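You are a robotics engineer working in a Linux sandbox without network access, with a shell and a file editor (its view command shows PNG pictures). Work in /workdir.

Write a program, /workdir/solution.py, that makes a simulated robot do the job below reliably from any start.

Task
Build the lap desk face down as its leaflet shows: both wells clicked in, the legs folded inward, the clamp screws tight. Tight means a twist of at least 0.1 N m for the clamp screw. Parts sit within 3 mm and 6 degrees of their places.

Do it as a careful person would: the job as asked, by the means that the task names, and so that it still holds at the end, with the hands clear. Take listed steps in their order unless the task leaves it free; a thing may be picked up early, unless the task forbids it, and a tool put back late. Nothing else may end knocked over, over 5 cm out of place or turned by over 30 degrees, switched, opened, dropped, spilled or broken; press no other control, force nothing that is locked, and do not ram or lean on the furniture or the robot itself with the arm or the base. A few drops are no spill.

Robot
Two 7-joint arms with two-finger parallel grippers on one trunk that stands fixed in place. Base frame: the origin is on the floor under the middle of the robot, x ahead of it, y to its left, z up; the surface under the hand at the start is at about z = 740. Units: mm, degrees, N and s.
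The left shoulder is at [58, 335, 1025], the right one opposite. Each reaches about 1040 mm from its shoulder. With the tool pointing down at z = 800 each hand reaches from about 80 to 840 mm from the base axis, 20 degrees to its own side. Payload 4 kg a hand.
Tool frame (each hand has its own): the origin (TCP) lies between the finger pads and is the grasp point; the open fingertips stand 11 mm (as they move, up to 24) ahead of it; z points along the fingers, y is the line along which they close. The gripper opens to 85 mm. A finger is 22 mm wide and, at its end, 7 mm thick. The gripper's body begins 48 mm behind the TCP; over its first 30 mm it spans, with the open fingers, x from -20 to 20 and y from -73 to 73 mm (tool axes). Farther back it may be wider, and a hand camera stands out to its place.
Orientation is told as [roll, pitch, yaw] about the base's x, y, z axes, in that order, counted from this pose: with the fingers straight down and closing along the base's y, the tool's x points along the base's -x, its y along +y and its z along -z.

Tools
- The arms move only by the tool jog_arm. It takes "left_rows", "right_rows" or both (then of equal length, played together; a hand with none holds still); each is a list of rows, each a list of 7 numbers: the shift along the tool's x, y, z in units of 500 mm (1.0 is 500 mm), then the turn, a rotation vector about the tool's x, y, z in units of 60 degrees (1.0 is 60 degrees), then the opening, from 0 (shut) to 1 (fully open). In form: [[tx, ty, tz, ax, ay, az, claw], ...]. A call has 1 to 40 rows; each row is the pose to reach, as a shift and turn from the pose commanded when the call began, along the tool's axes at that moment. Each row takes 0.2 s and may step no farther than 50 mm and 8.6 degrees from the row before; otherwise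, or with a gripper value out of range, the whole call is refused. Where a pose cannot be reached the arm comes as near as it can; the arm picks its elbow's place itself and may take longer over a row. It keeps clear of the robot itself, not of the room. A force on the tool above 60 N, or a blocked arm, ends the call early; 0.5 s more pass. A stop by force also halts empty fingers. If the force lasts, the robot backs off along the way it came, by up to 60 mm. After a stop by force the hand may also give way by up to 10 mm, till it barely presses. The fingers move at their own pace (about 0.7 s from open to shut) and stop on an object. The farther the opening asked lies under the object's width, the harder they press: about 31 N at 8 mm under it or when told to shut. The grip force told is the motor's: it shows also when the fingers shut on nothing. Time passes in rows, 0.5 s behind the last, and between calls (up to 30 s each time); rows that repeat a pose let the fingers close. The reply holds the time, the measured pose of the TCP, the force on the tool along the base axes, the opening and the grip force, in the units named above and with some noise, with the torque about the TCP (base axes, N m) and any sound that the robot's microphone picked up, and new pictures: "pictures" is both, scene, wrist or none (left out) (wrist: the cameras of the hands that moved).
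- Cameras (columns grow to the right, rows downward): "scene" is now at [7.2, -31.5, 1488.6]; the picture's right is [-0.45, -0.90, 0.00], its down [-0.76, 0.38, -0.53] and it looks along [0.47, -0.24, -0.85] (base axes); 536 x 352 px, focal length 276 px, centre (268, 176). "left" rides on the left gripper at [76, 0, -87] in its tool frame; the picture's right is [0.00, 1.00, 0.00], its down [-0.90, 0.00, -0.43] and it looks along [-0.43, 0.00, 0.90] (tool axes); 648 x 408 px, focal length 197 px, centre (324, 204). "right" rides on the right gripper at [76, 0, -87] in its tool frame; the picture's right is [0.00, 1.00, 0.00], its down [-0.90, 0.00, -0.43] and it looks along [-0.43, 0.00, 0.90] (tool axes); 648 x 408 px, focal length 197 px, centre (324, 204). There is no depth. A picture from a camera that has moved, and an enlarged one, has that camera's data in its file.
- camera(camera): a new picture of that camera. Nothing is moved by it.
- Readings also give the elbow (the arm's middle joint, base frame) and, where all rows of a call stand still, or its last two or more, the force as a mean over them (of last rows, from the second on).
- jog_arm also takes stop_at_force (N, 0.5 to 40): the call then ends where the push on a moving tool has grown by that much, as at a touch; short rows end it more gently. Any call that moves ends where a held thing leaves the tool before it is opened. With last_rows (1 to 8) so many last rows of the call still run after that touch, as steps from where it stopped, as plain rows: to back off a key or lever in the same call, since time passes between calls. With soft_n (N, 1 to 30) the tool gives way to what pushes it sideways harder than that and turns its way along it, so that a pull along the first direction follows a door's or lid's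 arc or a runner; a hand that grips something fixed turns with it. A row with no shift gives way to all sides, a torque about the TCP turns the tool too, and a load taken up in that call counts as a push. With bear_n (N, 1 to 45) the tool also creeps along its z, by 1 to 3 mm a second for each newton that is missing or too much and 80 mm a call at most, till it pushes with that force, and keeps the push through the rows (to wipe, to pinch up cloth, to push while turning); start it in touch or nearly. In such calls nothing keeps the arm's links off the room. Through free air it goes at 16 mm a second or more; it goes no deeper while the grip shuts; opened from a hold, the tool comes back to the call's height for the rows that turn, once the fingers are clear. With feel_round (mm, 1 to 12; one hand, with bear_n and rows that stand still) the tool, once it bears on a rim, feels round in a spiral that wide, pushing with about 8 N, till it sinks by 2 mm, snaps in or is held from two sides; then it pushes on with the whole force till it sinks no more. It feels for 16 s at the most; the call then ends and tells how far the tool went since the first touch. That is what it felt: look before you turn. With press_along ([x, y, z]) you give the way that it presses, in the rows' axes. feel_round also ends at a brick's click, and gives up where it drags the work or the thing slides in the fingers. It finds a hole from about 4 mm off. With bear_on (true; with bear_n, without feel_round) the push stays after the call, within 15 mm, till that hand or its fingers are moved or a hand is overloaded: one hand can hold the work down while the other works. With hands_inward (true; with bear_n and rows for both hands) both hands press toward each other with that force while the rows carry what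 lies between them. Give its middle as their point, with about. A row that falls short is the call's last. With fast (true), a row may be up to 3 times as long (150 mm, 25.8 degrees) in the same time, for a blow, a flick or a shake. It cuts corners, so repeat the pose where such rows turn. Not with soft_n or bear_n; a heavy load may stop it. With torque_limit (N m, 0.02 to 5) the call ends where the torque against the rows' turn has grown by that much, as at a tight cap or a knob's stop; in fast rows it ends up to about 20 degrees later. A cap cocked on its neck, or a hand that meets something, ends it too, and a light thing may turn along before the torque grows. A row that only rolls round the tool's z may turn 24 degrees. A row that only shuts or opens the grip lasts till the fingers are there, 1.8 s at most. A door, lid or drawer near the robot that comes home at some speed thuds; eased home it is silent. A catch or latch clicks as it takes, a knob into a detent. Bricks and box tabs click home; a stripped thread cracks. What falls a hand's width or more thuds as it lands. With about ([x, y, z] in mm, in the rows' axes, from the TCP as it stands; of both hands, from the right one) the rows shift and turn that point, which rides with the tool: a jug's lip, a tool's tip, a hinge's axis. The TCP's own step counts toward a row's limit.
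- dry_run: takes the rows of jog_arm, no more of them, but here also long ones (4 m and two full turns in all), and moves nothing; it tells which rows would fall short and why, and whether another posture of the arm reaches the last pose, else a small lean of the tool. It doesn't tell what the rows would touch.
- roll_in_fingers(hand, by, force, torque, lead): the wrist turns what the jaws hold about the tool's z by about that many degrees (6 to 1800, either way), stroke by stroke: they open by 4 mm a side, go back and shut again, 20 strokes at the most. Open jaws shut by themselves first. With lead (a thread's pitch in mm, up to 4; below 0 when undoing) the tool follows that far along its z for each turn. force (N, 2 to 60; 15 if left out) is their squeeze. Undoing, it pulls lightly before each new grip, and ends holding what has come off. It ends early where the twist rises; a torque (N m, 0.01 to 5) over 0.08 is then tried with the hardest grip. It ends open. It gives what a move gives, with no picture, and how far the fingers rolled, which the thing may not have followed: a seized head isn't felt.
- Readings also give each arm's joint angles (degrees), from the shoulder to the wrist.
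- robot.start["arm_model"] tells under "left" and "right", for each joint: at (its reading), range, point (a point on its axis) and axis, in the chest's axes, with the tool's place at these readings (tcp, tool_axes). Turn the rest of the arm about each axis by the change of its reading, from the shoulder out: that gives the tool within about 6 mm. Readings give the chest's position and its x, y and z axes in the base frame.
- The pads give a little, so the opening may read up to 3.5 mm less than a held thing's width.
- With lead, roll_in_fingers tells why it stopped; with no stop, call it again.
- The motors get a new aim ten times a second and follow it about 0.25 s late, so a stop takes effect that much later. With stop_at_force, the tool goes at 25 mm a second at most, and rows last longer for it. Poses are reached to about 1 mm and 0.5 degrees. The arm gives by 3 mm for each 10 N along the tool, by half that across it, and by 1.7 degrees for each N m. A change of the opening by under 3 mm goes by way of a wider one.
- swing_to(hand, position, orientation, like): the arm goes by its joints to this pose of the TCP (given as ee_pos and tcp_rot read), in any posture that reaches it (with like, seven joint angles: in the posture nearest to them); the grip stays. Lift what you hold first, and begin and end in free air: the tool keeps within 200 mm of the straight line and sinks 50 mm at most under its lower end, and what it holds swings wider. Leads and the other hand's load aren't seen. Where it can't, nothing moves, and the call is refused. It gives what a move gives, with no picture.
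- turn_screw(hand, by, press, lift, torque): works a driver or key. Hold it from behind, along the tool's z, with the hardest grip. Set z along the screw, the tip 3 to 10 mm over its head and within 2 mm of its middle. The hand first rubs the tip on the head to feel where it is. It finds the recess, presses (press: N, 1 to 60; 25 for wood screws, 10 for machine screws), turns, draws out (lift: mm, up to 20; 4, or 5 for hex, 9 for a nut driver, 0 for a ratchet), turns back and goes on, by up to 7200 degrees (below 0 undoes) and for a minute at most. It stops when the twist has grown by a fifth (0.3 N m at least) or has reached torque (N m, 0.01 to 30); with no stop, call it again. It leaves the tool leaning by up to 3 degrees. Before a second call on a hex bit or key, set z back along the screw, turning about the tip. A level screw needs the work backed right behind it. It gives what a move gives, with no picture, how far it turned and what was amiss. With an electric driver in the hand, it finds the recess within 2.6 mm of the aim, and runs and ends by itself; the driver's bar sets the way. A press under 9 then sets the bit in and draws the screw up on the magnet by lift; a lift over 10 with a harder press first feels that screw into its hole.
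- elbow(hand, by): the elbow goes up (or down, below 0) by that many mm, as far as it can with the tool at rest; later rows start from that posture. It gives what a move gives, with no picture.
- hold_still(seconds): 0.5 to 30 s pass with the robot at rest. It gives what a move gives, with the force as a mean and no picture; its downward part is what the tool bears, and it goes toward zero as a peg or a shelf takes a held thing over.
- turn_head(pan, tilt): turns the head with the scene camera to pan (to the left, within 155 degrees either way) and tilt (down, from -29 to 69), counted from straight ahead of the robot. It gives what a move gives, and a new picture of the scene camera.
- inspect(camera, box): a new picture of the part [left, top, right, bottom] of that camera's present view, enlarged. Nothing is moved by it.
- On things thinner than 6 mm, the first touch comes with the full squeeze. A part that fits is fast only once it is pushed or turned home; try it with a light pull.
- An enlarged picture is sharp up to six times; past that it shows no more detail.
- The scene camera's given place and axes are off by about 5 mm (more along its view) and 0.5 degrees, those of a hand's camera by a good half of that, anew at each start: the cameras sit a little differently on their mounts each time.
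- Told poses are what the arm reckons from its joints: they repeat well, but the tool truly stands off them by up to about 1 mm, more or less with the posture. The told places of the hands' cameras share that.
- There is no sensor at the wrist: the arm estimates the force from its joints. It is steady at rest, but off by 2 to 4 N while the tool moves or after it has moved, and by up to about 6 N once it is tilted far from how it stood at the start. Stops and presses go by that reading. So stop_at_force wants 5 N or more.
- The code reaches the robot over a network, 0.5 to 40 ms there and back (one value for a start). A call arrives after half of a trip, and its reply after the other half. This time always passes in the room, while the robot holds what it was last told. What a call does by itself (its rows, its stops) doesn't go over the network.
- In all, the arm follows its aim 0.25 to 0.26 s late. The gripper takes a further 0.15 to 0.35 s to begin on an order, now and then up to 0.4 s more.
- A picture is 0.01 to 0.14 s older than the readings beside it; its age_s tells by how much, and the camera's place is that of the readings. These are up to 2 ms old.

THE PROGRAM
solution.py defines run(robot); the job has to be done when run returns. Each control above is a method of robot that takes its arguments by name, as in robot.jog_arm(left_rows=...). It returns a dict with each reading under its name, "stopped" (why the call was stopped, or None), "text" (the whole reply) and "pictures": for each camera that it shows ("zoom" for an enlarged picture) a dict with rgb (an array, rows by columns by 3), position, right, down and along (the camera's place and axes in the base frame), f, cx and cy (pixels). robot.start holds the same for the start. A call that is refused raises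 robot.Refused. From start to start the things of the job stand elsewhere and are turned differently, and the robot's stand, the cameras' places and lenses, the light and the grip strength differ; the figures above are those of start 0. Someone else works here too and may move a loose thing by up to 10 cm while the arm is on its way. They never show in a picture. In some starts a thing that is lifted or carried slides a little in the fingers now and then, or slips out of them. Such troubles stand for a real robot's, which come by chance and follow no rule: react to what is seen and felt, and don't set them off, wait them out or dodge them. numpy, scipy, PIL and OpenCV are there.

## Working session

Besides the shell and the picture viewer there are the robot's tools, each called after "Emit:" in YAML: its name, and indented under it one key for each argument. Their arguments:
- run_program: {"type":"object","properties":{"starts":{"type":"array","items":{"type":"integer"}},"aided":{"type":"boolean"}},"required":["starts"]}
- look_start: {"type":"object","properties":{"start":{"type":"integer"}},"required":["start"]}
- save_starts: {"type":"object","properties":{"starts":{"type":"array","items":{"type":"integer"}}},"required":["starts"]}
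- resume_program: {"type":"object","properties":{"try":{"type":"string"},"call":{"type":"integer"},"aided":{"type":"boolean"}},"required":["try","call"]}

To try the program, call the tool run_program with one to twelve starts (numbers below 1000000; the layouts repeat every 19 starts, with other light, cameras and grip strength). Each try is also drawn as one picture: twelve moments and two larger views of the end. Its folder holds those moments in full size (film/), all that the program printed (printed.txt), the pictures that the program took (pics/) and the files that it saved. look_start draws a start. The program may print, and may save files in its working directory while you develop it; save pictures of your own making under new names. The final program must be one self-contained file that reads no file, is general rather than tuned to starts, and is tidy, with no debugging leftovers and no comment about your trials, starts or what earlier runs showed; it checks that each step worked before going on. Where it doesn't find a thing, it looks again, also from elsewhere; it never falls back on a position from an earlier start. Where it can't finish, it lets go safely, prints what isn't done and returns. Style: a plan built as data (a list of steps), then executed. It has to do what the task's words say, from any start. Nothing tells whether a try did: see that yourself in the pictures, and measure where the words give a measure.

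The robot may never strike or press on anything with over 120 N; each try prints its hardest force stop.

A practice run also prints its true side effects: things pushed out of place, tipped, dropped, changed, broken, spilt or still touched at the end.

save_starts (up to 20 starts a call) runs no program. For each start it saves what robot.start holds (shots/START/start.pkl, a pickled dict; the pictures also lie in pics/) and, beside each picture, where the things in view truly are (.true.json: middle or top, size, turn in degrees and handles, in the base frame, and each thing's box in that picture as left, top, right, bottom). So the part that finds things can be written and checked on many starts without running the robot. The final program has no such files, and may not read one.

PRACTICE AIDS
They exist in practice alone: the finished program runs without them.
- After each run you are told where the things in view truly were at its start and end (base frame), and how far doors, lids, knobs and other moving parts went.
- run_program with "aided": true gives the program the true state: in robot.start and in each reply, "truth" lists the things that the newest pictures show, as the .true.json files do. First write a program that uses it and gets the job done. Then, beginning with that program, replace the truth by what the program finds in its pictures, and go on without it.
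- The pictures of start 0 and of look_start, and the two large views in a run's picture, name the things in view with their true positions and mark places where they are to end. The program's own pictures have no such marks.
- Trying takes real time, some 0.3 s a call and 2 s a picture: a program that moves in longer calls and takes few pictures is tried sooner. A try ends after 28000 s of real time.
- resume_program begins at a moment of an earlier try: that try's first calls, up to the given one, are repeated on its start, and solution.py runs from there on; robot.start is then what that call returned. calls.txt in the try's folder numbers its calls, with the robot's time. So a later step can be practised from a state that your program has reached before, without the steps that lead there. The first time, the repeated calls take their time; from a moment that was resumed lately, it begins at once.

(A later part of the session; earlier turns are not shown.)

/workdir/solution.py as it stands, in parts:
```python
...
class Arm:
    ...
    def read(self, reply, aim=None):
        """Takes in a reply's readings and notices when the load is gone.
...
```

```bash
cd /workdir && sed -n 480,975p solution.py
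```

```text
        return np.r_[np.ravel([apply(place(x, view) - T, BOARD.points[::6])
                               for view, T in zip(views, apparent)]), x / spread]

    spread = np.array((4, 4, 5, 0.4, 0.4, 0.4) + board_spread)
    apparent = []
    for view in views:
        guesses = [board @ pose(z=z * (view.eye[2] - TABLE), yaw=yaw)
                   for z in (-0.02, -0.01, 0, 0.01, 0.02) for yaw in (-1, 0, 1)]
        apparent.append(refine([view], BOARD, guesses, 35, (5, 5, 8, 2, 0.4, 0.4),
                               hidden=hidden)[0])
    rough = optimize.least_squares(misses, np.zeros(len(spread))).x
    x, score = fit(views, [unhidden(view, hidden) for view in views], BOARD.outlines,
                   lambda x, view: place(rough + x, view), spread, (3, 2, 1.5))
    return board @ pose(*(rough + x)[6:]), pose(*(rough + x)[:6]), score


# ----------------------------------------------------------------------------------- arms

def fingertips(gap):
    """How far the fingertips stand ahead of the TCP."""
    return np.interp(gap, (0, 11, 24, 40, 50, 68, 85), (23.7, 24.2, 23.6, 22.2, 20.4, 16.4, 10.7))


def fingers(gap):
    """The fingers and their linkage, as solids in the tool frame."""
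    tip, face = fingertips(gap), gap / 2
    pad = [(11.2, face, face + 7.5, z) for z in (tip, tip - 38)]
    back = [(7.5, face + 7, face + 14.5, tip - 9), (13.5, face + 7, face + 26, tip - 38)]
    link = [(15, face + 1, face + 28, tip - 36), (20, face + 1, face + 30, tip - 42),
            (20, 3, 75, -78)]
    return [np.array([(sx * x, side * y, z) for x, inner, outer, z in sections
                      for sx in (1, -1) for y in (inner, outer)])
            for sections in (pad, back, link) for side in (1, -1)] + [prism(38, 38, 30, -68, -80)]


@cache
def hand_points(gap):
    """Points on the outside of the hand and wrist, in the tool frame."""
    tip, face = fingertips(gap), gap / 2
    ridges = [(11, face, tip), (11, face + 4, tip), (11, face + 7.5, tip),
              (8, face + 15, tip - 8), (11, face + 20, tip - 22), (14, face + 26, tip - 36),
              (20, 73, -50)] + [(11, face + 4, tip - back) for back in (8, 16, 24)]
    return np.vstack([[(x * half, side * y, z) for half, y, z in ridges
                       for x in np.linspace(-1, 1, 5) for side in (1, -1)],
                      prism(28, 28, 0, -72, -130, x=85), lathe((47, -75), (47, -300))[::5]])


def enlarge(robot, camera, picture, low, high):
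    """A new picture of the pixels from low to high of a camera's whole picture."""
    full = np.array(picture["rgb"].shape[1::-1])
    size = full * np.clip(((high - low) / full).max(), 1 / 6, 1)
    corner = np.clip((low + high - size) / 2, 0, full - size)
    box = np.r_[corner, corner + size].astype(int).tolist()
    return robot.inspect(camera=camera, box=box)["pictures"]["zoom"]


@dataclass
class Load:
    """A part in the fingers."""
    kind: Kind
    T: np.ndarray       # its pose in the tool frame
    width: float
    origin: np.ndarray  # where it was taken from


class Arm:
    """One arm with its gripper and its camera."""

    def __init__(self, robot, name, sounds):
        self.robot, self.name, self.side = robot, name, 1 if name == "left" else -1
        model = robot.start["arm_model"][name]
        chain = np.array([*model["point"][1:6:2], model["tcp"]])
        self.upper, self.fore, self.hand = norm(np.diff(chain, axis=0), axis=1)
        self.shoulder = chain[0] + robot.start["chest position"]
        self.signs = np.array([-self.side, 1, self.side, 1, self.side, 1, self.side])
        self.home = pose(480, 365 * self.side, TABLE + 440, yaw=-90) @ DOWN
        self.load, self.calibrated, self.sounds = None, False, sounds
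        self.read(robot.start)
        self.opening = min(self.gap, 85)
        self.lens = robot.camera(camera=name)["pictures"][name]
        self.mount = inv(self.T) @ camera_pose(self.lens)

    def read(self, reply, aim=None):
        """Takes in a reply's readings and notices when the load is gone.

        Rows count from the pose last commanded, so that is kept as long as the arm follows it.
        """
        self.reply = reply
        self.T = pose(*self.reading("ee_pos"), *self.reading("tcp_rot")[::-1]) @ DOWN
        self.gap = self.reading("finger_gap")
        self.stopped = reply.get("stopped") or ""
        self.sounds += [(sound, self.T) for sound in ("snap", "pop") if sound in reply["text"]]
        follows = aim is not None and not self.stopped and max(apart(aim, self.T)) < 2.5
        self.aim = aim if follows else self.T
        if self.load and ("left the tool" in self.stopped or self.gap < self.load.width - 3):
            lost, self.load = self.load, None
            raise Trouble(f"the {lost.kind.name} slipped out of the fingers")

    def reading(self, name):
        return self.reply[f"{self.name}_{name}"]

    def posture(self, T):
        """The joint angles that come nearest to T with the elbow on top."""
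        wrist = apply(T, (0, 0, -self.hand)) - self.shoulder
        bend = (wrist @ wrist - self.upper ** 2 - self.fore ** 2) / (2 * self.upper * self.fore)
        pan, elbow = np.arctan2(wrist[1], wrist[0]), np.arccos(bend.clip(-1, 1))
        lift = np.arccos(wrist[2] / norm(wrist)) - np.arctan2(self.fore * np.sin(elbow),
                                                              self.upper + self.fore * bend)
        W = pose(yaw=np.degrees(pan), pitch=np.degrees(lift + elbow)).T @ T
        return np.degrees([pan, lift, 0, elbow, np.arctan2(W[1, 2], W[0, 2]),
                           np.arccos(W[2, 2].clip(-1, 1)), np.arctan2(-W[2, 1], W[2, 0])])

    def strain(self, T):
        """How awkward a pose is: 0 when it is easy, infinite when it is out of reach."""
        q = self.posture(T)
        if not (16 < q[3] < 143 and abs(q[4]) < 100 and 15 < q[5] < 113 and abs(q[6]) < 163):
            return np.inf
        return max(0, 36 - q[3], q[3] - 138, abs(q[6]) - 150) / 5

    def jog(self, offsets, **options):
        """Plays poses that are given in the present tool frame."""
        rows = [[*(T[:3, 3] / 500), *(turn_between(np.eye(4), T) / 60), self.opening / 85]
                for T in offsets]
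        reply = self.robot.jog_arm(**{f"{self.name}_rows": np.array(rows).tolist()}, **options)
        self.read(reply, self.aim @ offsets[-1])

    def line(self, goal, step, rest=0, **options):
        """Goes straight toward a pose, `step` mm a row, and stays for `rest` more rows."""
        distance, angle = apart(self.aim, goal)
        count = int(np.clip(max(distance / step, angle / 7) + 1, 1, 40 - rest))
        shares = np.r_[np.arange(1, count + 1) / count, [1] * rest]
        self.jog([inv(self.aim) @ between(self.aim, goal, share) for share in shares], **options)

    def expect(self, goal):
        distance, angle = apart(self.T, goal)
        if self.stopped or distance > 12 or angle > 5:
            raise Trouble(f"the {self.name} hand did not get there: {self.stopped or 'too far'}")

    def move(self, goal):
        """Goes straight to a pose through free air; short swings keep the elbow on top."""
        count = int(apart(self.aim, goal)[1] / 13)
        for T in [between(self.aim, goal, k / count) for k in range(1, count + 1)]:
            if self.strain(T) < np.inf:
                self.swing(T)
        self.line(goal, 25, rest=2)
        self.expect(goal)

    def feel(self, goal, step, force=7):
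        """Goes toward a pose; tells whether it touched something on the way."""
        self.line(goal, step, stop_at_force=force)
        return bool(self.stopped)

    def swing(self, goal):
        angles = Rotation.from_matrix((goal @ DOWN)[:3, :3]).as_euler("xyz", degrees=True)
        self.read(self.robot.swing_to(hand=self.name, position=goal[:3, 3].tolist(),
                                      orientation=angles.tolist(),
                                      like=(self.signs * self.posture(goal)).tolist()), goal)
        self.expect(goal)

    def roll(self, angle, step=23):
        """Turns the hand about its own axis; above 0 is the way that tightens."""
        turns = np.linspace(0, angle, int(abs(angle) / step) + 2)[1:]
        self.jog([pose(yaw=turn) for turn in turns])

    def open_to(self, gap):
        if abs(gap - self.opening) > 0.5:
            self.opening = gap
            self.jog([np.eye(4)] * 2)

    def view(self, picture, points, margin, scale=None):
        """The surroundings of some points in a picture of this hand, without its fingers."""
        camera = self.T @ self.mount
        eye, middle = camera[:3, 3], points.mean(axis=0)
        flat = (eye + (points - eye) * (middle[2] - eye[2]) / (points[:, 2:] - eye[2]))[:, :2]
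        view = View([picture], camera, flat.min(axis=0) - margin, flat.max(axis=0) + margin,
                    middle[2], scale or 0.9 * picture["f"] / norm(middle - eye))
        view.hide(fingers(self.gap), self.T, 0.8 if self.calibrated else 12)
        return view

    def look_around(self, spot, radius, scale):
        picture = self.robot.camera(camera=self.name)["pictures"][self.name]
        return self.view(picture, np.array([spot]), radius, scale)

    def look_at(self, points, margin):
        """An enlarged view of some points."""
        around = (points[:, None] + prism(margin, margin, margin, 0)[::3]).reshape(-1, 3)
        uv = project(self.lens, self.T @ self.mount, around)
        picture = enlarge(self.robot, self.name, self.lens, uv.min(axis=0), uv.max(axis=0))
        return self.view(picture, points, margin)


# --------------------------------------------------------------------------------- survey

FLAT = np.eye(4)
LEANS = [pose(z=18)] + [pose(z=14, yaw=yaw, pitch=9) @ pose(yaw=-yaw)      # of a leg on the board
                        for yaw in range(0, 360, 45)]


def photograph(robot, name, lens, camera):
    """Enlarged pictures that together show the work area."""
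    area = prism(*np.ptp(WORK_AREA, axis=0) / 2, 0, TABLE) + [*WORK_AREA.mean(axis=0), 0]
    uv = project(lens, camera, area).clip(0, lens["rgb"].shape[1::-1])
    low, high = uv.min(axis=0), uv.max(axis=0)
    size = (high - low) / [2.75, 1.88]
    corners = [low + (high - low - size) * [i, j] for i in (0, 0.5, 1) for j in (0, 1)]
    return [enlarge(robot, name, lens, corner, corner + size) for corner in corners]


def overview(pictures, camera):
    return View(pictures, camera, *WORK_AREA, TABLE + 5, MAP_SCALE)


def on_map(points):
    return (points[..., :2] - WORK_AREA[0]) * MAP_SCALE


def relief(board, things):
    """A map of how high the board and these things stand over the table."""
    bodies = [apply(board, solid) for solid in sum(BOARD.outlines, [BOARD_RIM])]
    bodies += [apply(thing.T, solid) for thing in things for solid in thing.kind.solids]
    height = np.zeros((np.ptp(WORK_AREA, axis=0)[::-1] * MAP_SCALE).astype(int), np.float32)
    for body in sorted(bodies, key=lambda body: body[:, 2].max()):
        fill(height, on_map(body), body[:, 2].max() - TABLE)
    return height


def resting(height, kind, T):
    """The pose in which a part comes to rest on a relief, straight under or over pose T."""
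    level = pose(*kind.middle(T)[:2], TABLE, yaw=heading(T))
    x, y, z = kind.underside.T
    lift = ndimage.map_coordinates(height.T, on_map(apply(level, kind.underside)).T, order=0) - z
    if lift.max() < 1:
        return level
    *slopes, rise = optimize.linprog((0, 0, 1), -np.c_[x, y, np.ones_like(z)], -lift,
                                     bounds=[(-0.5, 0.5), (-0.5, 0.5), (0, None)]).x
    pitch, roll = np.degrees(np.arctan(slopes))
    return level @ pose(z=rise, pitch=-pitch, roll=roll)


def scan(view, kind, count, lean=FLAT):
    """Rough poses on the table at which a part is seen to match its tone best."""
    shrink = 1.0 if kind.radius < 30 else 0.5
    scale = view.scale * shrink
    tone = cv2.resize(view.tones[kind.tone] * view.seen, None, fx=shrink, fy=shrink,
                      interpolation=cv2.INTER_AREA)
    middle = view.point(ndimage.center_of_mass(view.seen)[::-1], TABLE + kind.height / 2)
    half = int((kind.radius + kind.height + 10) * scale)
    best, yaws = np.zeros_like(tone), np.zeros_like(tone)
    for yaw in np.arange(0, np.clip(kind.period, 1, 180), min(20, 280 / kind.radius)):
        T = pose(*middle[:2], TABLE) @ lean @ pose(yaw=yaw)
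        body = np.zeros((2 * half + 1,) * 2, np.uint8)
        for solid in kind.solids:
            fill(body, (view.px(apply(T, solid)) - view.px(kind.middle(T))) * shrink + half)
        match = cv2.filter2D(tone, -1, stencil(body, kind, scale), borderType=cv2.BORDER_CONSTANT)
        yaws[match > best], best = yaw, np.maximum(match, best)
    for _ in range(count):
        _, match, _, at = cv2.minMaxLoc(best)
        if match < 0.2:
            return
        there = view.point((np.array(at) + 0.5) / shrink - 0.5, middle[2])
        yield pose(*there[:2], TABLE, yaw=yaws[at[::-1]])
        cv2.circle(best, at, int(max(14, kind.radius) * scale), -1, -1)


def stencil(body, kind, scale):
    """Weights that compare a body's pixels with a ring round it."""
    gap = 3 if kind.tone == "busy" else 1
    ring = cv2.dilate(body, disc((gap + 6) * scale)) - cv2.dilate(body, disc(gap * scale))
    return np.float32(body / max(body.sum(), 1) - ring / max(ring.sum(), 1))


def examine(view, kind, T, rise=0.0):
    """How surely a resting part is near pose T, from 0 to 1, and its pose."""
    turns = range(0, 360, 15) if kind is LYING_SCREW else [0]
    span = 5 + kind.radius * norm(T[2, :2]) / 2
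    T, score = refine([view], kind, [T @ pose(yaw=turn) for turn in turns], span,
                      (3, 3, rise, 8, 0, 0))
    if kind in (LEG, BOARD):
        sign, tone = (RUBBER_FEET, "dark") if kind is LEG else (BOARD_HOLES[:1], "wood")
        T = max(T, T @ pose(yaw=180), key=lambda T: view.tones[tone][view.cover(sign, T)].sum())
    body = np.uint8(view.cover(kind.solids, T))
    weights = stencil(body, kind, view.scale)
    weights = weights * view.seen if kind is LEG else np.minimum(weights, view.seen)
    return float((weights * view.tones[kind.tone]).sum()) * score, T


def find_board(view):
    found = [examine(view, BOARD, T, 10) for T in scan(view, BOARD, 1)]
    if not found or found[0][0] < 0.08:
        raise Trouble("the board is not to be seen")
    T = found[0][1]
    return pose(*view.point(view.px(T[:3, 3]), TABLE), yaw=heading(T))


def blobs(mask, radius):
    """The outlines of a mask's patches that are wider than a disc, the largest first."""
    mask = cv2.morphologyEx(np.uint8(mask), cv2.MORPH_OPEN, disc(radius))
    outlines = cv2.findContours(mask, cv2.RETR_EXTERNAL, cv2.CHAIN_APPROX_SIMPLE)[0]
    return sorted(outlines, key=cv2.contourArea, reverse=True)


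def find_leaflet(view):
    """The pixels of the leaflet that stands at the back, and of all that is behind it."""
    paper = np.zeros_like(view.seen)
    broad = cv2.morphologyEx(view.seen * (view.tones["wood"] < 0.5), cv2.MORPH_OPEN,
                             np.ones((141, 1)))
    for outline in blobs(broad | (view.tones["white"] * view.seen > 0.5), 3):
        if cv2.contourArea(outline) > 1500 and outline[..., 0].max() > paper.shape[1] * 0.9:
            fill(paper, outline[:, 0])
    paper[:, -1] = 1
    return np.maximum.accumulate(cv2.dilate(paper, np.ones((41, 7))), axis=1)


class Survey:
    """What overviews show: the table's bounds, the loose parts, and what else stands there.

    The first overview is that of the head. A find is doubted where a close look has failed,
    and where the first survey saw something that is no part of the desk.
    """

    def __init__(self, views, board, fitted, doubted, earlier):
        self.relief, self.fitted, self.doubted = relief(board, fitted), fitted, doubted
        head = views[0]
        rough = (head.tones["wood"] < 0.5) | (head.tones["busy"] > 0.5)
        u, v, _, _ = cv2.boundingRect(blobs(~rough & (head.seen > 0), 4)[0])
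        self.front, self.wall, _ = head.point((u, v - 3), TABLE)
        for view in views:
            view.seen[:, :u] = view.seen[:v] = 0
        paper = find_leaflet(head)
        self.back = head.point((paper.any(axis=0).argmax(), 0), TABLE)[0]
        for view in views:
            face = ndimage.binary_erosion(view.cover(BOARD.solids, board), iterations=4)
            view.seen[(paper > 0) | view.cover([BOARD_RIM], board, 4) & ~face] = 0
            for solids in BEARINGS:
                view.hide(solids, board, 3)
            for thing in fitted:
                view.hide(thing.kind.solids, thing.T, 3)
        self.loose, self.foreign = [], earlier.foreign if earlier else []
        self.find(views, LEG)
        self.find(views, LEG, LEANS)
        self.find(views, CRAYON_WELL)
        self.find(views, PEN_WELL)
        for view in views:
            view.hide(BOARD_HOLES, board, 3)    # their edges would pass for small parts
        self.find(views, CLAMP)
        self.find(views, SCREW)
        rough &= (cv2.erode(head.seen, disc(4)) > 0) & ~head.cover([BOARD_RIM], board, 4)
        patches = [outline for outline in blobs(rough, 1) if cv2.contourArea(outline) > 250]
        self.foreign, clutter = self.foreign or patches, np.zeros_like(paper)
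        for outline in patches:
            if min(cv2.minAreaRect(outline)[1]) > 14:
                cv2.fillPoly(clutter, [outline], 1)
        clutter = cv2.erode(cv2.dilate(clutter, disc(7)), disc(9))
        self.ground = np.float32(np.maximum(35 * clutter, 5 * paper + 2.5 * paper.cumsum(axis=1)))

    def trust(self, kind, T):
        spot = tuple(on_map(T[:3, 3]))
        foreign = any(cv2.pointPolygonTest(outline, spot, True) > -7 for outline in self.foreign)
        doubts = sum(thing.kind.part is kind.part and apart(T, thing.T)[0] < 15
                     for thing in self.doubted)
        high = T[2, 3] > TABLE + 25
        return 0.3 ** foreign * 0.6 ** doubts * 0.75 ** ((kind is not kind.part) + high)

    def rests(self, view, kind, T):
        """The poses in which a part may rest that is seen where it would be at T."""
        uv, found = view.px(kind.middle(T)), []
        for rise in range(0, 36, 4):
            x, y, _ = view.point(uv, TABLE + rise + kind.height / 2)
            rest = resting(self.relief, kind, pose(x, y, yaw=heading(T)))
            if abs(rest[2, 3] - TABLE - rise) < 3:
                found.append(rest)
        return found or [T]

    def find(self, views, kind, leans=(FLAT,)):
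        """Adds the likeliest parts of a kind to the loose ones, as many as are missing."""
        count = kind.count - sum(thing.kind.part is kind for thing in self.fitted + self.loose)
        if not count:
            return
        found = []
        for view, way, lean in itertools.product(views, kind.ways, leans):
            for T in scan(view, way, 3 * count + (24 if kind is SCREW else 1), lean):
                sureness, T = max((examine(view, way, rest) for rest in self.rests(view, way, T)),
                                  key=first)
                found.append(Thing(way, T, sureness * self.trust(way, T)))
        taken = []
        for thing in sorted(found, key=lambda thing: -thing.sureness):
            if thing.sureness > 0.1 and all(apart(thing.T, other.T)[0] > 15 for other in taken):
                taken.append(thing)
        self.loose += taken[:count]
        for view, thing in itertools.product(views, taken[:count]):
            view.hide(thing.kind.solids, thing.T, 3)

# ------------------------------------------------------------------------- choosing grasps

HOVER = 46.0


@dataclass
class Grip:
    """A place for the fingertips on a part; they close along its y axis."""
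    spot: np.ndarray
    width: float
    slack: float = 2.5      # how much lower a corner of a leaning finger may come
    cost: float = 0.0


GRIPS = {
    PEN_WELL: [Grip(pose(z=14), 46, 2)],
    CRAYON_WELL: [Grip(pose(y=y, z=13, yaw=90), 22, 1.5, abs(y) / 5) for y in (0, -20, 20)],
    LEG: [Grip(pose(-60, y, 1.7, yaw=90), 10, 0.3, abs(y) / 5) for y in (0, -20, 20)]
    + [Grip(pose(-15, y, 1.7), 10, 0.3, 10) for y in (-82, 82)],
    CLAMP: [Grip(pose(0, y, 3.8, yaw=90), 40, cost=abs(y)) for y in (0, -7, 7)]
    + [Grip(pose(x, 0, 3.8), 20, cost=3 + abs(x) / 2) for x in (0, -12, 12)],
    SCREW: [Grip(pose(z=14.5), 10.6, 3.5)],
    LYING_SCREW: [Grip(pose(5.3, 0, 2.5), 10.6, 1.7)]
    + [Grip(pose(0, y, 1.7, yaw=90), 21, 0.9, 8) for y in (0, -5, 5)],
}


@dataclass
class Grasp:
    T: np.ndarray       # the tool's pose in the part's frame
    width: float
    opening: float
    cost: float


def grasps(thing):
    """The ways to take hold of a loose part."""
    leans = (0, -12, 12, -24, 24, -36, 36) if thing.kind is thing.kind.part else (0, -20, 20, 54)
    for grip, turn, lean, play in itertools.product(
            GRIPS[thing.kind], range(0, 360, 180 if thing.kind.period else 15), leans, (14, 7)):
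        sine = np.sin(np.radians(lean))
        along = np.sign(lean) * 11 - grip.slack / sine if 11 * abs(sine) > grip.slack else 0
        T = grip.spot @ pose(yaw=turn, pitch=lean) @ DOWN @ pose(along, 0, -fingertips(grip.width))
        cost = grip.cost + min(abs(lean), 36) / 3 + 14 / play
        yield Grasp(T, grip.width, grip.width + play, cost)


class Terrain:
    """How high things stand on the table, for keeping the hands clear of them."""
    MARGINS = (1, 45), (4, 6), (10, 2)      # distance kept, and the cost of coming nearer

    def __init__(self, survey, board, things):
        self.survey, self.relief = survey, relief(board, things)
        height = TABLE + np.maximum(self.relief, survey.ground)
        self.maps = [cv2.dilate(height, disc(margin * MAP_SCALE)) for margin, _ in self.MARGINS]

    def bare(self, points):
        """Whether these points lie over the bare table."""
        return points[:, 0].min() > self.survey.front + 25 and self.cost(points) < 20

    def cost(self, points):
        """How badly these points are crowded."""
        limit = np.subtract(self.maps[0].shape[::-1], 1)
        u, v = on_map(points).astype(int).clip(0, limit).T
        under = [points[:, 2] < height[v, u] for height in self.maps]
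        off_wall = points[:, 1].min() - self.survey.wall
        if off_wall < 8 or (points[under[-1], 2] > TABLE + 45).any():
            return np.inf
        return (sum(hit.any() * cost for hit, (_, cost) in zip(under, self.MARGINS))
                + under[0].sum() + max(0, 30 - off_wall) / 3)


def effort(arm, terrain, T, opening):
    """The cost of bringing a hand down to pose T."""
    strain = max(arm.strain(T), arm.strain(shifted(T, z=HOVER)))
    return strain if strain == np.inf else strain + terrain.cost(apply(T, hand_points(opening)))


def best_goal(arm, terrain, load, goals):
    """Of some poses for a part in the fingers, the easiest: (cost, pose)."""
    tool = inv(load.T)
    return min(((effort(arm, terrain, goal @ tool, load.width + 8), goal) for goal in goals),
               key=first, default=(np.inf, None))


# ---------------------------------------------------------------------------------- steps

@dataclass(eq=False)
class Seat:
    """Where a part belongs, in the board's frame."""
    name: str
    kind: Kind
    T: np.ndarray
    depth: float        # how far the part goes in
    push: float = 7     # the force at which it counts as stopped
    clicks: bool = False
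    pressed: bool = False   # a part has been felt to go home
    outlook: tuple = None   # once a part has been over it: an arm, and a pose to look from


CLAMP_TOP = 30.6        # over the table
THREAD = 6.2            # how far a screw goes in by turning
DETOUR = 29             # the cost of setting a part down and taking it anew
CAUTIOUS = -490, 660    # how far right and ahead the hands may go before the room is surveyed
```

```bash
cd /workdir && sed -n 975,1475p solution.py
```

```text
CAUTIOUS = -490, 660    # how far right and ahead the hands may go before the room is surveyed
SEARCH = (0, 0), (1.5, 0), (-1.5, 0), (0, 1.2), (0, -1.2), (3, 0), (-3, 0)


class Builder:
    """Carries out the steps and keeps track of where things are."""

    def __init__(self, robot):
        self.robot = robot
        self.sounds = []    # of the wells' catches, each with the pose of the hand at the time
        self.arms = [Arm(robot, name, self.sounds) for name in ("right", "left")]
        self.board = self.survey = None
        self.head_offset = np.eye(4)
        self.filled, self.failed, self.doubted = [], [], []

    def fitted(self):
        return [Thing(seat.kind, self.board @ seat.T) for seat in self.filled]

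    def terrain(self, without=None):
        loose = [thing for thing in self.survey.loose if thing is not without]
        return Terrain(self.survey, self.board, self.fitted() + loose)

    def goals(self, seat, kind):
        """The poses in which a part of this kind fills a seat."""
        return [T @ inv(kind.tumble) for T in seat.kind.alike(self.board @ seat.T)]

    # moving about

    def turning_place(self, arm, T):
        """The upright pose nearest to T at which the hand and its load can turn freely."""
        wall, back = (self.survey.wall, self.survey.back) if self.survey else CAUTIOUS
        room = 125
        if arm.load:
            room = max(room, norm(apply(arm.load.T, arm.load.kind.points), axis=1).max() + 12)
        spot = np.array([min(T[0, 3], back - room + 20), max(T[1, 3], wall + room)])
        out = spot - arm.shoulder[:2]
        spot = arm.shoulder[:2] + out * np.clip(norm(out), 260, 680) / norm(out)
        outward = np.degrees(np.arctan2(out[1], out[0]))
        roll = arm.posture(T)[6]
        roll += wrap(outward + 180 - heading(T) - roll)
        return pose(*spot, T[2, 3], yaw=outward + 180 - np.clip(roll, -162, 162)) @ DOWN

    def rise(self, arm):
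        """Lifts the fingers and their load above all that stands on the table."""
        points = hand_points(round(arm.gap))
        if arm.load:
            points = np.vstack([points, apply(arm.load.T, arm.load.kind.points)])
        dip = min(80, 0.02 * arm.reading("joint angles")[2] ** 2)   # of a swing to elbow-up
        lacking = TABLE + HOVER + dip - apply(arm.T, points)[:, 2].min()
        if lacking > 2:
            arm.line(shifted(arm.aim, z=lacking), 10)

    def travel(self, arm, goal, swing=False):
        self.rise(arm)
        distance, angle = apart(arm.T, goal)
        if swing or distance > 40 or angle > 20:
            leave, arrive = self.turning_place(arm, arm.aim), self.turning_place(arm, goal)
            if max(apart(arm.T, leave)) > 3:
                arm.move(leave)
                self.rise(arm)
            arm.swing(arrive)
        arm.move(goal)

    def park(self, arm):
        if apart(arm.T, arm.home)[0] > 20:
            self.travel(arm, arm.home)

    def use(self, arm):
        """Makes this arm the one that works over the table."""
        if arm is not self.arm:
            self.park(self.arm)
            self.arm = arm
        if not arm.calibrated:
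            self.calibrate_hand(arm)

    def stand_over(self, seat, level, gap):
        """Brings a hand upright over a seat; gives the pose with its fingertips at a level."""
        spot = self.board @ pose(*seat.T[:2, 3], level + fingertips(gap))
        options = [(arm.strain(T) + (arm is not self.arm) + abs(arm.posture(T)[6] + 60) / 200,
                    arm, T) for arm in self.arms
                   for T in (spot @ pose(yaw=yaw) @ DOWN for yaw in (90, -90))
                   if arm.strain(T) < np.inf and arm.posture(T)[6] < 45]
        if not options:
            raise Trouble(f"{seat.name} is out of reach")
        _, arm, hand = min(options, key=first)
        self.use(arm)
        arm.open_to(gap)
        self.travel(arm, shifted(hand, z=25), swing=True)
        return hand

    # looking

    def calibrate_hand(self, arm):
        """Finds where the hand's camera truly sits, from three views of the board."""
        x, y = self.board[:2, 3]
        outward = np.degrees(np.arctan2(y - arm.shoulder[1], x - arm.shoulder[0]))
        stations = [pose(x, y, TABLE + 140, yaw=outward - turn) @ DOWN for turn in (70, 180, 290)]
        views = []
        for T in stations:
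            self.travel(arm, T)
            arm.open_to(85)
            views.append(arm.look_around((x, y, TABLE + 12), 230, 1.0))
        board, offset, score = calibrate(views, self.board, (20, 20, 0.01, 3, 0.1, 0.1),
                                         self.fitted())
        if score < 0.6:
            raise Trouble(f"the {arm.name} camera does not make out the board")
        self.board, arm.mount, arm.calibrated = board, arm.mount @ offset, True

    def look_over_table(self, thoroughly):
        """Finds the board and the loose parts with the head; thoroughly, also with the hands."""
        for arm in sorted(self.arms, key=lambda arm: arm is not self.arm):
            self.park(arm)
        arm, load = self.arm, self.arm.load
        lens = self.robot.turn_head(pan=0, tilt=58)["pictures"]["scene"]
        head = camera_pose(lens)
        pictures = photograph(self.robot, "scene", lens, head)
        views = [overview(pictures, head @ self.head_offset)]
        board = find_board(views[0])
        if self.survey and apart(board, self.board)[1] > 90:
            board = board @ pose(yaw=180)
        self.board = board
        if not self.survey or thoroughly and not load:
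            self.calibrate_hand(arm)
            _, offset, _ = calibrate(views, self.board, (0.3, 0.3, 0.01, 0.1), self.fitted())
            self.head_offset = self.head_offset @ offset
            views = [overview(pictures, head @ self.head_offset)]
        if thoroughly and not load:
            views += map(self.look_from_hand, sorted(self.arms, key=lambda other: other is not arm))
        held = [Thing(load.kind, arm.T @ load.T)] if load else []
        self.survey = Survey(views, self.board, self.fitted() + held, self.doubted, self.survey)

    def look_from_hand(self, arm):
        """An overview from the far side, which shows what is hidden from the head."""
        self.use(arm)
        self.travel(arm, pose(540, 180 * arm.side - 30, TABLE + 340, yaw=180) @ DOWN)
        arm.open_to(85)
        camera = arm.T @ arm.mount
        view = overview(photograph(self.robot, arm.name, arm.lens, camera), camera)
        view.hide(fingers(arm.gap), arm.T, 10)
        return view

    def see_board(self, spot, others=()):
        """Measures the board anew round a spot."""
        arm = self.arm
        eye = (arm.T @ arm.mount)[:3, 3]
        view = arm.look_around((*(eye[:2] + spot[:2]) / 2, TABLE + 12), 140, 1.4)
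        level = pose(*self.board[:2, 3], TABLE, yaw=heading(self.board))
        guesses = [level @ pose(yaw=yaw) for yaw in (-2, 0, 2)]
        T, score = refine([view], BOARD, guesses, 15, (4, 4, 0.6, 2, 0.1, 0.1),
                          hidden=self.fitted() + list(others))
        if score < 0.45:
            raise Trouble("the board is not where it was")
        self.board = T

    def see_loose(self, thing):
        """Measures a loose part from close by; tells whether it lies much as was thought."""
        view = self.arm.look_at(apply(thing.T, thing.kind.points), 19)
        pivot, found = pose(*thing.kind.middle(thing.T)), []
        twins = [other for other in self.fitted() if other.kind is thing.kind.part]
        for way in thing.kind.part.ways:
            steps = 0 if not way.period else 2 if way is way.part else 22
            guesses = [about(pivot, pose(yaw=step * 100 / way.radius), thing.T)
                       for step in range(-steps, steps + 1)]
            T, score = refine([view], way, guesses, 14, (3, 3, 0.3, 4 * bool(steps), 0, 0),
                              hidden=twins)
            found.append((score, way, T))
        score, way, T = max(found, key=first)
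        propped = resting(self.terrain(without=thing).relief, way, T)
        if propped[2, 3] > TABLE + 2:
            T, score = clearer((T, score), refine_propped(view, way, propped, 14, twins))
        if score < way.least:
            self.doubted.append(thing)
            raise Trouble(f"the {way.name} is not where it was")
        as_thought = way is thing.kind and apart(T, thing.T)[1] < 12
        thing.kind, thing.T, thing.sureness = way, T, 1.0
        return as_thought

    def see_load(self):
        """Measures how the part sits in the fingers; tells whether it was made out."""
        arm, kind = self.arm, self.arm.load.kind
        before, pads = arm.T @ arm.load.T, arm.T @ pose(z=fingertips(arm.load.width) - 3)
        span = 6 + 0.45 * kind.radius
        view = arm.look_at(apply(before, kind.points), span + 3)
        sags, play = [pose(z=z) for z in (0, 1.5, 3, 5, 7, 9, 11)], 0
        if kind is LEG:
            sags, play = [pose(roll=k * np.sign(arm.load.T[1, 3])) for k in range(0, 14, 2)], 1.5
        guesses = [about(pads, sag, before) for sag in sags]
        T, score = refine([view], kind, guesses, 0.7 + play, (0.2 + play, 0.5, 1, 1, 0, play), pads)
        if score < 0.9:
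            guesses = [about(pads, pose(pitch=pitch), guess) for guess in guesses[::2]
                       for pitch in (0, -4, 4, -9, 9, -15, 15, -23, 23)]
            rival = refine([view], kind, guesses, span, (3, 0.5, 3, 1, 8, play), pads)
            other, score = clearer((T, score), rival)
            if view.across(apply(T, kind.points), apply(other, kind.points)) > 1.8:
                T = other
        if score < kind.least:
            return False
        droop = turn_between(pads, T @ inv(before) @ pads)[0]     # levels out as the part lands
        arm.load.T = inv(arm.T) @ about(pads, pose(roll=-droop), T)
        return True

    # taking and fitting parts

    def best_grasp(self, thing, seat):
        """How a loose part is best taken for a seat: (cost, arm, grasp)."""
        terrain = self.terrain(without=thing)
        options = []
        for grasp, arm in itertools.product(grasps(thing), self.arms):
            T = thing.T @ grasp.T
            cost = grasp.cost + effort(arm, terrain, T, grasp.opening)
            if cost < np.inf:
                cost += 2 * (arm is not self.arm) + 3 * (not arm.calibrated)
                cost += 25 * sum(apart(T, B)[0] < 12 and abs(T[:3, 1] @ B[:3, 1]) > 0.85
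                                 for B in self.failed)
                options.append((cost + abs(arm.posture(T)[6]) / 200, arm, grasp))
        best = np.inf, None, None
        for cost, arm, grasp in sorted(options, key=first):
            if cost < best[0]:
                load = Load(thing.kind, inv(grasp.T), grasp.width, thing.T)
                cost += min(DETOUR, best_goal(arm, terrain, load, self.goals(seat, thing.kind))[0])
                best = min(best, (cost, arm, grasp), key=first)
        return best

    def choose(self, seat):
        """The arm, the loose part and the grasp that serve a seat best."""
        options = []
        for thing in self.survey.loose:
            if thing.kind.part is seat.kind:
                cost, arm, grasp = self.best_grasp(thing, seat)
                in_the_way = thing.T[2, 3] > TABLE + 2
                cost += 200 * (max(0, 0.4 - thing.sureness) - in_the_way) - thing.T[1, 3] / 40
                options.append((cost, arm, thing, grasp))
        cost, *choice = min(options, key=first, default=[np.inf])
        if cost == np.inf:
            raise Trouble(f"no {seat.kind.name} is in sight and within reach")
        return choice

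    def pick(self, arm, thing, grasp):
        """Takes a loose part, unless it proves to lie otherwise; a grasp that fails is noted."""
        self.use(arm)
        self.failed.append(thing.T @ grasp.T)
        self.travel(arm, shifted(thing.T @ grasp.T, z=HOVER))
        arm.open_to(max(grasp.opening, 24))
        if self.see_loose(thing):
            self.grip(thing, grasp)
        self.failed.pop()
        if arm.load:
            arm.line(shifted(arm.aim, z=HOVER + 12 * (thing.kind is LEG)), 10)

    def grip(self, thing, grasp):
        arm, goal = self.arm, thing.T @ grasp.T
        arm.open_to(grasp.opening)
        arm.line(shifted(goal, z=HOVER - 10), 10)
        if arm.feel(goal, 4) and arm.T[2, 3] > goal[2, 3] + 1.5:
            raise Trouble(f"something is in the way of the {thing.kind.name}")
        arm.open_to(0)
        if abs(arm.gap - grasp.width) > 2.5:
            arm.open_to(grasp.opening)
            raise Trouble(f"the fingers did not get the {thing.kind.name}")
        self.survey.loose.remove(thing)
        arm.load = Load(thing.kind, inv(arm.T) @ thing.T, grasp.width, thing.T)
        arm.load.T[1, 3] = inv(grasp.T)[1, 3]

    def release(self):
        load, self.arm.load = self.arm.load, None
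        self.arm.open_to(load.width + 8)

    def free_spot(self, seat):
        """A pose on the table for the part in the fingers, from which it can go to its seat."""
        arm, load, terrain = self.arm, self.arm.load, self.terrain()
        under, around = load.kind.patch(6), load.kind.patch(32)
        spots = [pose(x, y, TABLE, yaw=yaw) for x in range(250, 680, 25)
                 for y in range(-400, 260, 25) for yaw in range(0, 360, 30)]
        spots = [T for T in spots if terrain.bare(apply(T, under))]
        spots.sort(key=lambda T: terrain.cost(apply(T, around)) + norm(T[:2, 3] - (430, 0)) / 20)
        options = []
        for spot in [load.origin] + spots:
            cost, _ = best_goal(arm, terrain, load, [spot])
            if cost < 20:
                cost += self.best_grasp(Thing(load.kind, spot), seat)[0] if seat else 0
                options.append((cost, spot))
            if len(options) > 60 or len(options) > 11 and min(map(first, options)) < DETOUR:
                break
        return min(options, key=first, default=(0, load.origin))[1]

    def set_down(self, seat=None):
        arm, load, goal = self.arm, self.arm.load, self.free_spot(seat)
        self.travel(arm, shifted(goal @ inv(load.T), z=HOVER + 10))
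        if not arm.feel(shifted(goal @ inv(load.T), z=4), 5):
            arm.feel(shifted(goal @ inv(load.T), z=-4), 1, 5)
        self.release()
        self.survey.loose.append(Thing(load.kind, goal))

    def insert(self, seat):
        """Lowers the part in the fingers into its seat; tells whether it went home."""
        arm, load = self.arm, self.arm.load
        cost, goal = best_goal(arm, self.terrain(), load, self.goals(seat, load.kind))
        if cost >= DETOUR:
            return False
        on_board = inv(self.board) @ goal
        seat.outlook = arm, shifted(goal @ inv(load.T), z=35)
        self.travel(arm, shifted(goal @ inv(load.T), z=HOVER))
        if not self.see_load():
            return False
        self.see_board(goal[:3, 3], [Thing(load.kind, arm.T @ load.T)])
        home = self.board @ on_board @ inv(load.T)
        if effort(arm, self.terrain(), home, load.width + 8) >= DETOUR + 5:
            return False
        arm.line(shifted(home, z=HOVER - 10), 8)
        for x, y in SEARCH:
            aim = shifted(home, *apply(pose(yaw=heading(home)), (x, y, 0)))
            if not arm.feel(shifted(aim, z=seat.depth + 4), 4):
                arm.feel(shifted(aim, z=-5), 1.5, seat.push)
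            if arm.T[2, 3] < home[2, 3] + 3.5:
                return True
            arm.line(shifted(arm.aim, z=10), 5)
        return False

    def clicked(self, seat):
        """Whether the last sound from a well's half of the board was that of its catch taking."""
        sounds = [sound for sound, T in self.sounds
                  if (inv(self.board) @ T)[0, 3] * seat.T[0, 3] > 0]
        return sounds[-1:] == ["snap"]

    def press(self, seat):
        """Presses on a well that has not clicked or has popped again; tells whether it holds."""
        for force in (10, 25):
            if not self.clicked(seat):
                hand = self.stand_over(seat, seat.T[2, 3] + seat.kind.height, 0)
                self.arm.feel(shifted(hand, z=-12), 1.5, force)
                self.arm.line(shifted(self.arm.aim, z=25), 5)
        return self.clicked(seat)

    def secure(self, seat):
        if not self.press(seat):
            raise Trouble(f"the {seat.name} does not click")

    def check_seat(self, seat):
        """Tells by eye whether a part sits in its seat; one that lies askew counts as loose."""
        (arm, above), seat.outlook = seat.outlook, None
        self.use(arm)
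        self.travel(arm, above)
        self.see_board(apply(self.board, seat.T[:3, 3]), [Thing(seat.kind, self.board @ seat.T)])
        goal, kind = self.board @ seat.T, SCREW_HEAD if seat.kind is SCREW else seat.kind
        view = arm.look_at(apply(goal, kind.points), 12)
        spread = 1, 1, 0.5, 2 * bool(kind.period), 1, 1
        T, score = clearer(*(refine([view], kind, [goal], span, spread) for span in (1, 8)))
        if score < kind.least:
            return False
        off = (kind.middle(T) - kind.middle(goal)) @ goal[:3, :3]
        if kind is LEG and seat.pressed:
            off[0] = 0      # the bearings leave no play across the bar
        in_place = norm(off) < 2 and apart(T, goal)[1] < 4
        home = in_place and (not seat.clicks or self.press(seat))
        self.survey.loose = [thing for thing in self.survey.loose if apart(thing.T, T)[0] > 12]
        if not home:
            self.survey.loose.append(Thing(seat.kind, T))
        return home

    def fit(self, seat):
        """Takes a loose part to its seat, by way of a free spot if one grasp cannot do it."""
        for _ in range(15):
            if self.arm.load:
                seat.pressed = any(self.insert(seat) for _ in range(2))
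                if seat.pressed:
                    self.release()
                else:
                    seat.outlook = None
                    self.set_down(seat)
            elif not seat.outlook:
                self.pick(*self.choose(seat))
            elif self.check_seat(seat):
                self.filled.append(seat)
                return
            elif seat.pressed:
                seat.pressed = False
                raise Trouble(f"{seat.name} does not sit right")
        raise Trouble(f"{seat.name} does not go in")

    # tightening

    def see_screw(self, seat, proud):
        """The screw's axis, how far its head stands over the clamp, and how its recess looks."""
        goal = self.board @ seat.T
        self.see_board(goal[:3, 3])
        seated = self.board @ seat.T @ pose(z=-THREAD)
        view = self.arm.look_at(apply(seated @ pose(z=proud), SCREW_HEAD.points), 10)
        T, score = refine([view], SCREW_HEAD, [seated @ pose(z=proud)], 4, (1, 1, 0, 0, 0, 0))
        if score < 0.25:
            raise Trouble(f"the {seat.name} is not to be seen")
        top, axis = (apply(U, (0, 0, SCREW.height)) for U in (T, seated))
        ray = top - view.eye
        on_axis = view.eye + ray * (ray[:2] @ (axis - view.eye)[:2]) / (ray[:2] @ ray[:2])
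        grid = np.mgrid[-3.2:3.3:0.2, -3.2:3.3:0.2, 0:1].reshape(3, -1).T
        recess = sample(view.rgb, view.px(top + grid[norm(grid, axis=1) < 3.3])[None])
        return on_axis, on_axis[2] - axis[2], recess[0].mean(axis=1)

    def grip_head(self, seat):
        self.arm.open_to(0)
        if abs(self.arm.gap - 10.6) > 1.5:
            self.arm.open_to(19)
            raise Trouble(f"the fingers did not get {seat.name}")

    def pull_up(self, seat):
        """Twists a seated head slowly and hard, a weak grip for longer; tells whether it held."""
        arm = self.arm
        self.grip_head(seat)
        spells = int(200 / max(20, arm.reading("finger_force")))
        for _ in range(spells):
            arm.roll(12, 0.31)
        held = arm.gap > 9.6
        arm.open_to(19)
        arm.roll(-12 * spells)
        return held

    def tighten(self, seat):
        """Turns a screw home by its head, stroke by stroke, till it resists the hardest grip."""
        hand, arm = self.stand_over(seat, CLAMP_TOP, 19), self.arm
        axis, proud, _ = self.see_screw(seat, THREAD)
        hand[:2, 3] = axis[:2]
        if arm.feel(shifted(hand, z=4), 4) or not arm.feel(shifted(hand, z=-6), 1, 8):
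            raise Trouble(f"the clamp under {seat.name} was not felt")
        hand[2, 3] = arm.T[2, 3] + 0.4
        arm.line(shifted(hand, z=12), 6)
        arm.swing(shifted(hand, z=12))
        arm.line(hand, 4, rest=2)
        before = None
        for _ in range(24):
            axis, proud, recess = self.see_screw(seat, proud)
            same = before is not None and np.corrcoef(before, recess)[0, 1]
            before = recess
            if norm(axis[:2] - hand[:2, 3]) > 1.3:
                hand[:2, 3] = axis[:2]
                arm.line(hand, 2)
            if same > 0.9 and proud < 1.2 and self.pull_up(seat):
                return
            stroke = 135 if proud > 0.2 else 45
            for _ in range(5 if proud > 2.6 else 3 if proud > 1.6 else 1):
                self.grip_head(seat)
                arm.roll(stroke, stroke / 5.9)
                arm.open_to(19)
                arm.roll(-stroke)
        raise Trouble(f"{seat.name} does not get tight")

    def leave(self):
        """Lets go of anything that is held, if need be on the spot, and takes the hand away."""
        arm, mishaps = self.arm, (Trouble, self.robot.Refused)
        with suppress(*mishaps):
            if arm.load:
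                self.set_down()
        with suppress(*mishaps):
            if arm.load:
                arm.feel(shifted(arm.T, z=TABLE - arm.T[2, 3]), 5)
                self.release()
        with suppress(*mishaps):
            self.park(arm)

# ----------------------------------------------------------------------------------- plan

@dataclass
class Step:
    text: str
    action: callable
    seat: Seat


def plan(board):
    """The leaflet's steps; within each, from the robot's left to its right."""
    corners = sorted(CORNERS, key=lambda c: -apply(board, (140 * c[0], 52 * c[1], 0))[1])
    wells = [Seat("pen well", PEN_WELL, pose(77.7, 0, 2.9), 9, clicks=True),
             Seat("crayon well", CRAYON_WELL, pose(-78, 0, 2.8), 9, clicks=True)]
    legs = [Seat(f"leg {n}", LEG, pose(80 * end, 0, 12, yaw=90 + 90 * end), 18, push=11)
            for n, (end, _) in enumerate(corners[::2], 1)]
    clamps = [Seat(f"clamp {n}", CLAMP, pose(140 * end, 52 * side, 22.5), 8)
              for n, (end, side) in enumerate(corners, 1)]
    screws = [Seat(f"screw {n}", SCREW, pose(152.6 * end, 52 * side, 20.8), 10)
              for n, (end, side) in enumerate(corners, 1)]
    steps = [Step(f"fit {seat.name}", Builder.fit, seat) for seat in wells + legs + clamps]
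    for seat in screws:
        steps += [Step(f"put in {seat.name}", Builder.fit, seat),
                  Step(f"tighten {seat.name}", Builder.tighten, seat)]
    return steps + [Step(f"check {seat.name}", Builder.secure, seat) for seat in wells]


def run(robot):
    builder = Builder(robot)
    steps, failures, lost = None, 0, True
    while steps != [] and failures < 8:
        try:
            if lost:
                builder.look_over_table(thoroughly=failures % 3 == 2)
                steps, lost = steps or plan(builder.board), False
            steps[0].action(builder, steps[0].seat)
            steps, failures = steps[1:], 0
        except (Trouble, robot.Refused) as trouble:
            print(f"{steps[0].text if steps else 'looking'}: {trouble}")
            failures, lost = failures + 1, True
    builder.leave()
    if steps != []:
        print("Not done:", ", ".join(step.text for step in steps) if steps else "all of it")
```

```bash
cd /workdir && tail -c 80 src/e_survey.py | od -c | tail -4; head -3 src/f_plan.py; head -3 src/h_run.py; head -3 src/g_steps.py; tail -c 30 src/f_plan.py | od -c
```

```text
0000040                           v   i   e   w   .   h   i   d   e   (
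0000060   t   h   i   n   g   .   k   i   n   d   .   s   o   l   i   d
0000100   s   ,       t   h   i   n   g   .   T   ,       3   )  \n  \n
0000120
# ------------------------------------------------------------------------- choosing grasps

HOVER = 46.0
# ----------------------------------------------------------------------------------- plan

@dataclass
# ---------------------------------------------------------------------------------- steps

@dataclass(eq=False)
0000000   s   t   ,       d   e   f   a   u   l   t   =   (   n   p   .
0000020   i   n   f   ,       N   o   n   e   )   )  \n  \n  \n
0000036
```

```bash
cd /workdir && python3 - <<'E'
import glob
for p in sorted(glob.glob('src/[a-h]_*.py')):
    s=open(p).read().strip('\n')
    s+= '\n' if p.endswith('h_run.py') else '\n\n\n'
    open(p,'w').write(s)
E
./mk.sh final && python3 lint.py && grep -n -B3 '^# ----' solution.py | head -60; cp solution.py dev/solution_041.py; rm -rf dev/src_041; cp -r src dev/src_041
```

```text
1477 solution.py
undefined []
unused ['__init__', '_', '__post_init__']
attrs never read []
long [] lines 1477
[]
25-    """A step did not go as planned."""
26-
27-
28:# ------------------------------------------------------------------------------- geometry
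--
104-DOWN = pose(pitch=180)
105-
106-
107:# ---------------------------------------------------------------------------------- parts
--
211-SCREW_HEAD = Kind("screw head", SCREW.solids[1:], "busy", 0, 4, SCREW.marks)
212-
213-
214:# --------------------------------------------------------------------------------- vision
--
493-    return board @ pose(*(rough + x)[6:]), pose(*(rough + x)[:6]), score
494-
495-
496:# ----------------------------------------------------------------------------------- arms
--
668-        return self.view(picture, points, margin)
669-
670-
671:# --------------------------------------------------------------------------------- survey
--
870-            view.hide(thing.kind.solids, thing.T, 3)
871-
872-
873:# ------------------------------------------------------------------------- choosing grasps
--
955-               key=first, default=(np.inf, None))
956-
957-
958:# ---------------------------------------------------------------------------------- steps
--
1432-            self.park(arm)
1433-
1434-
1435:# ----------------------------------------------------------------------------------- plan
```

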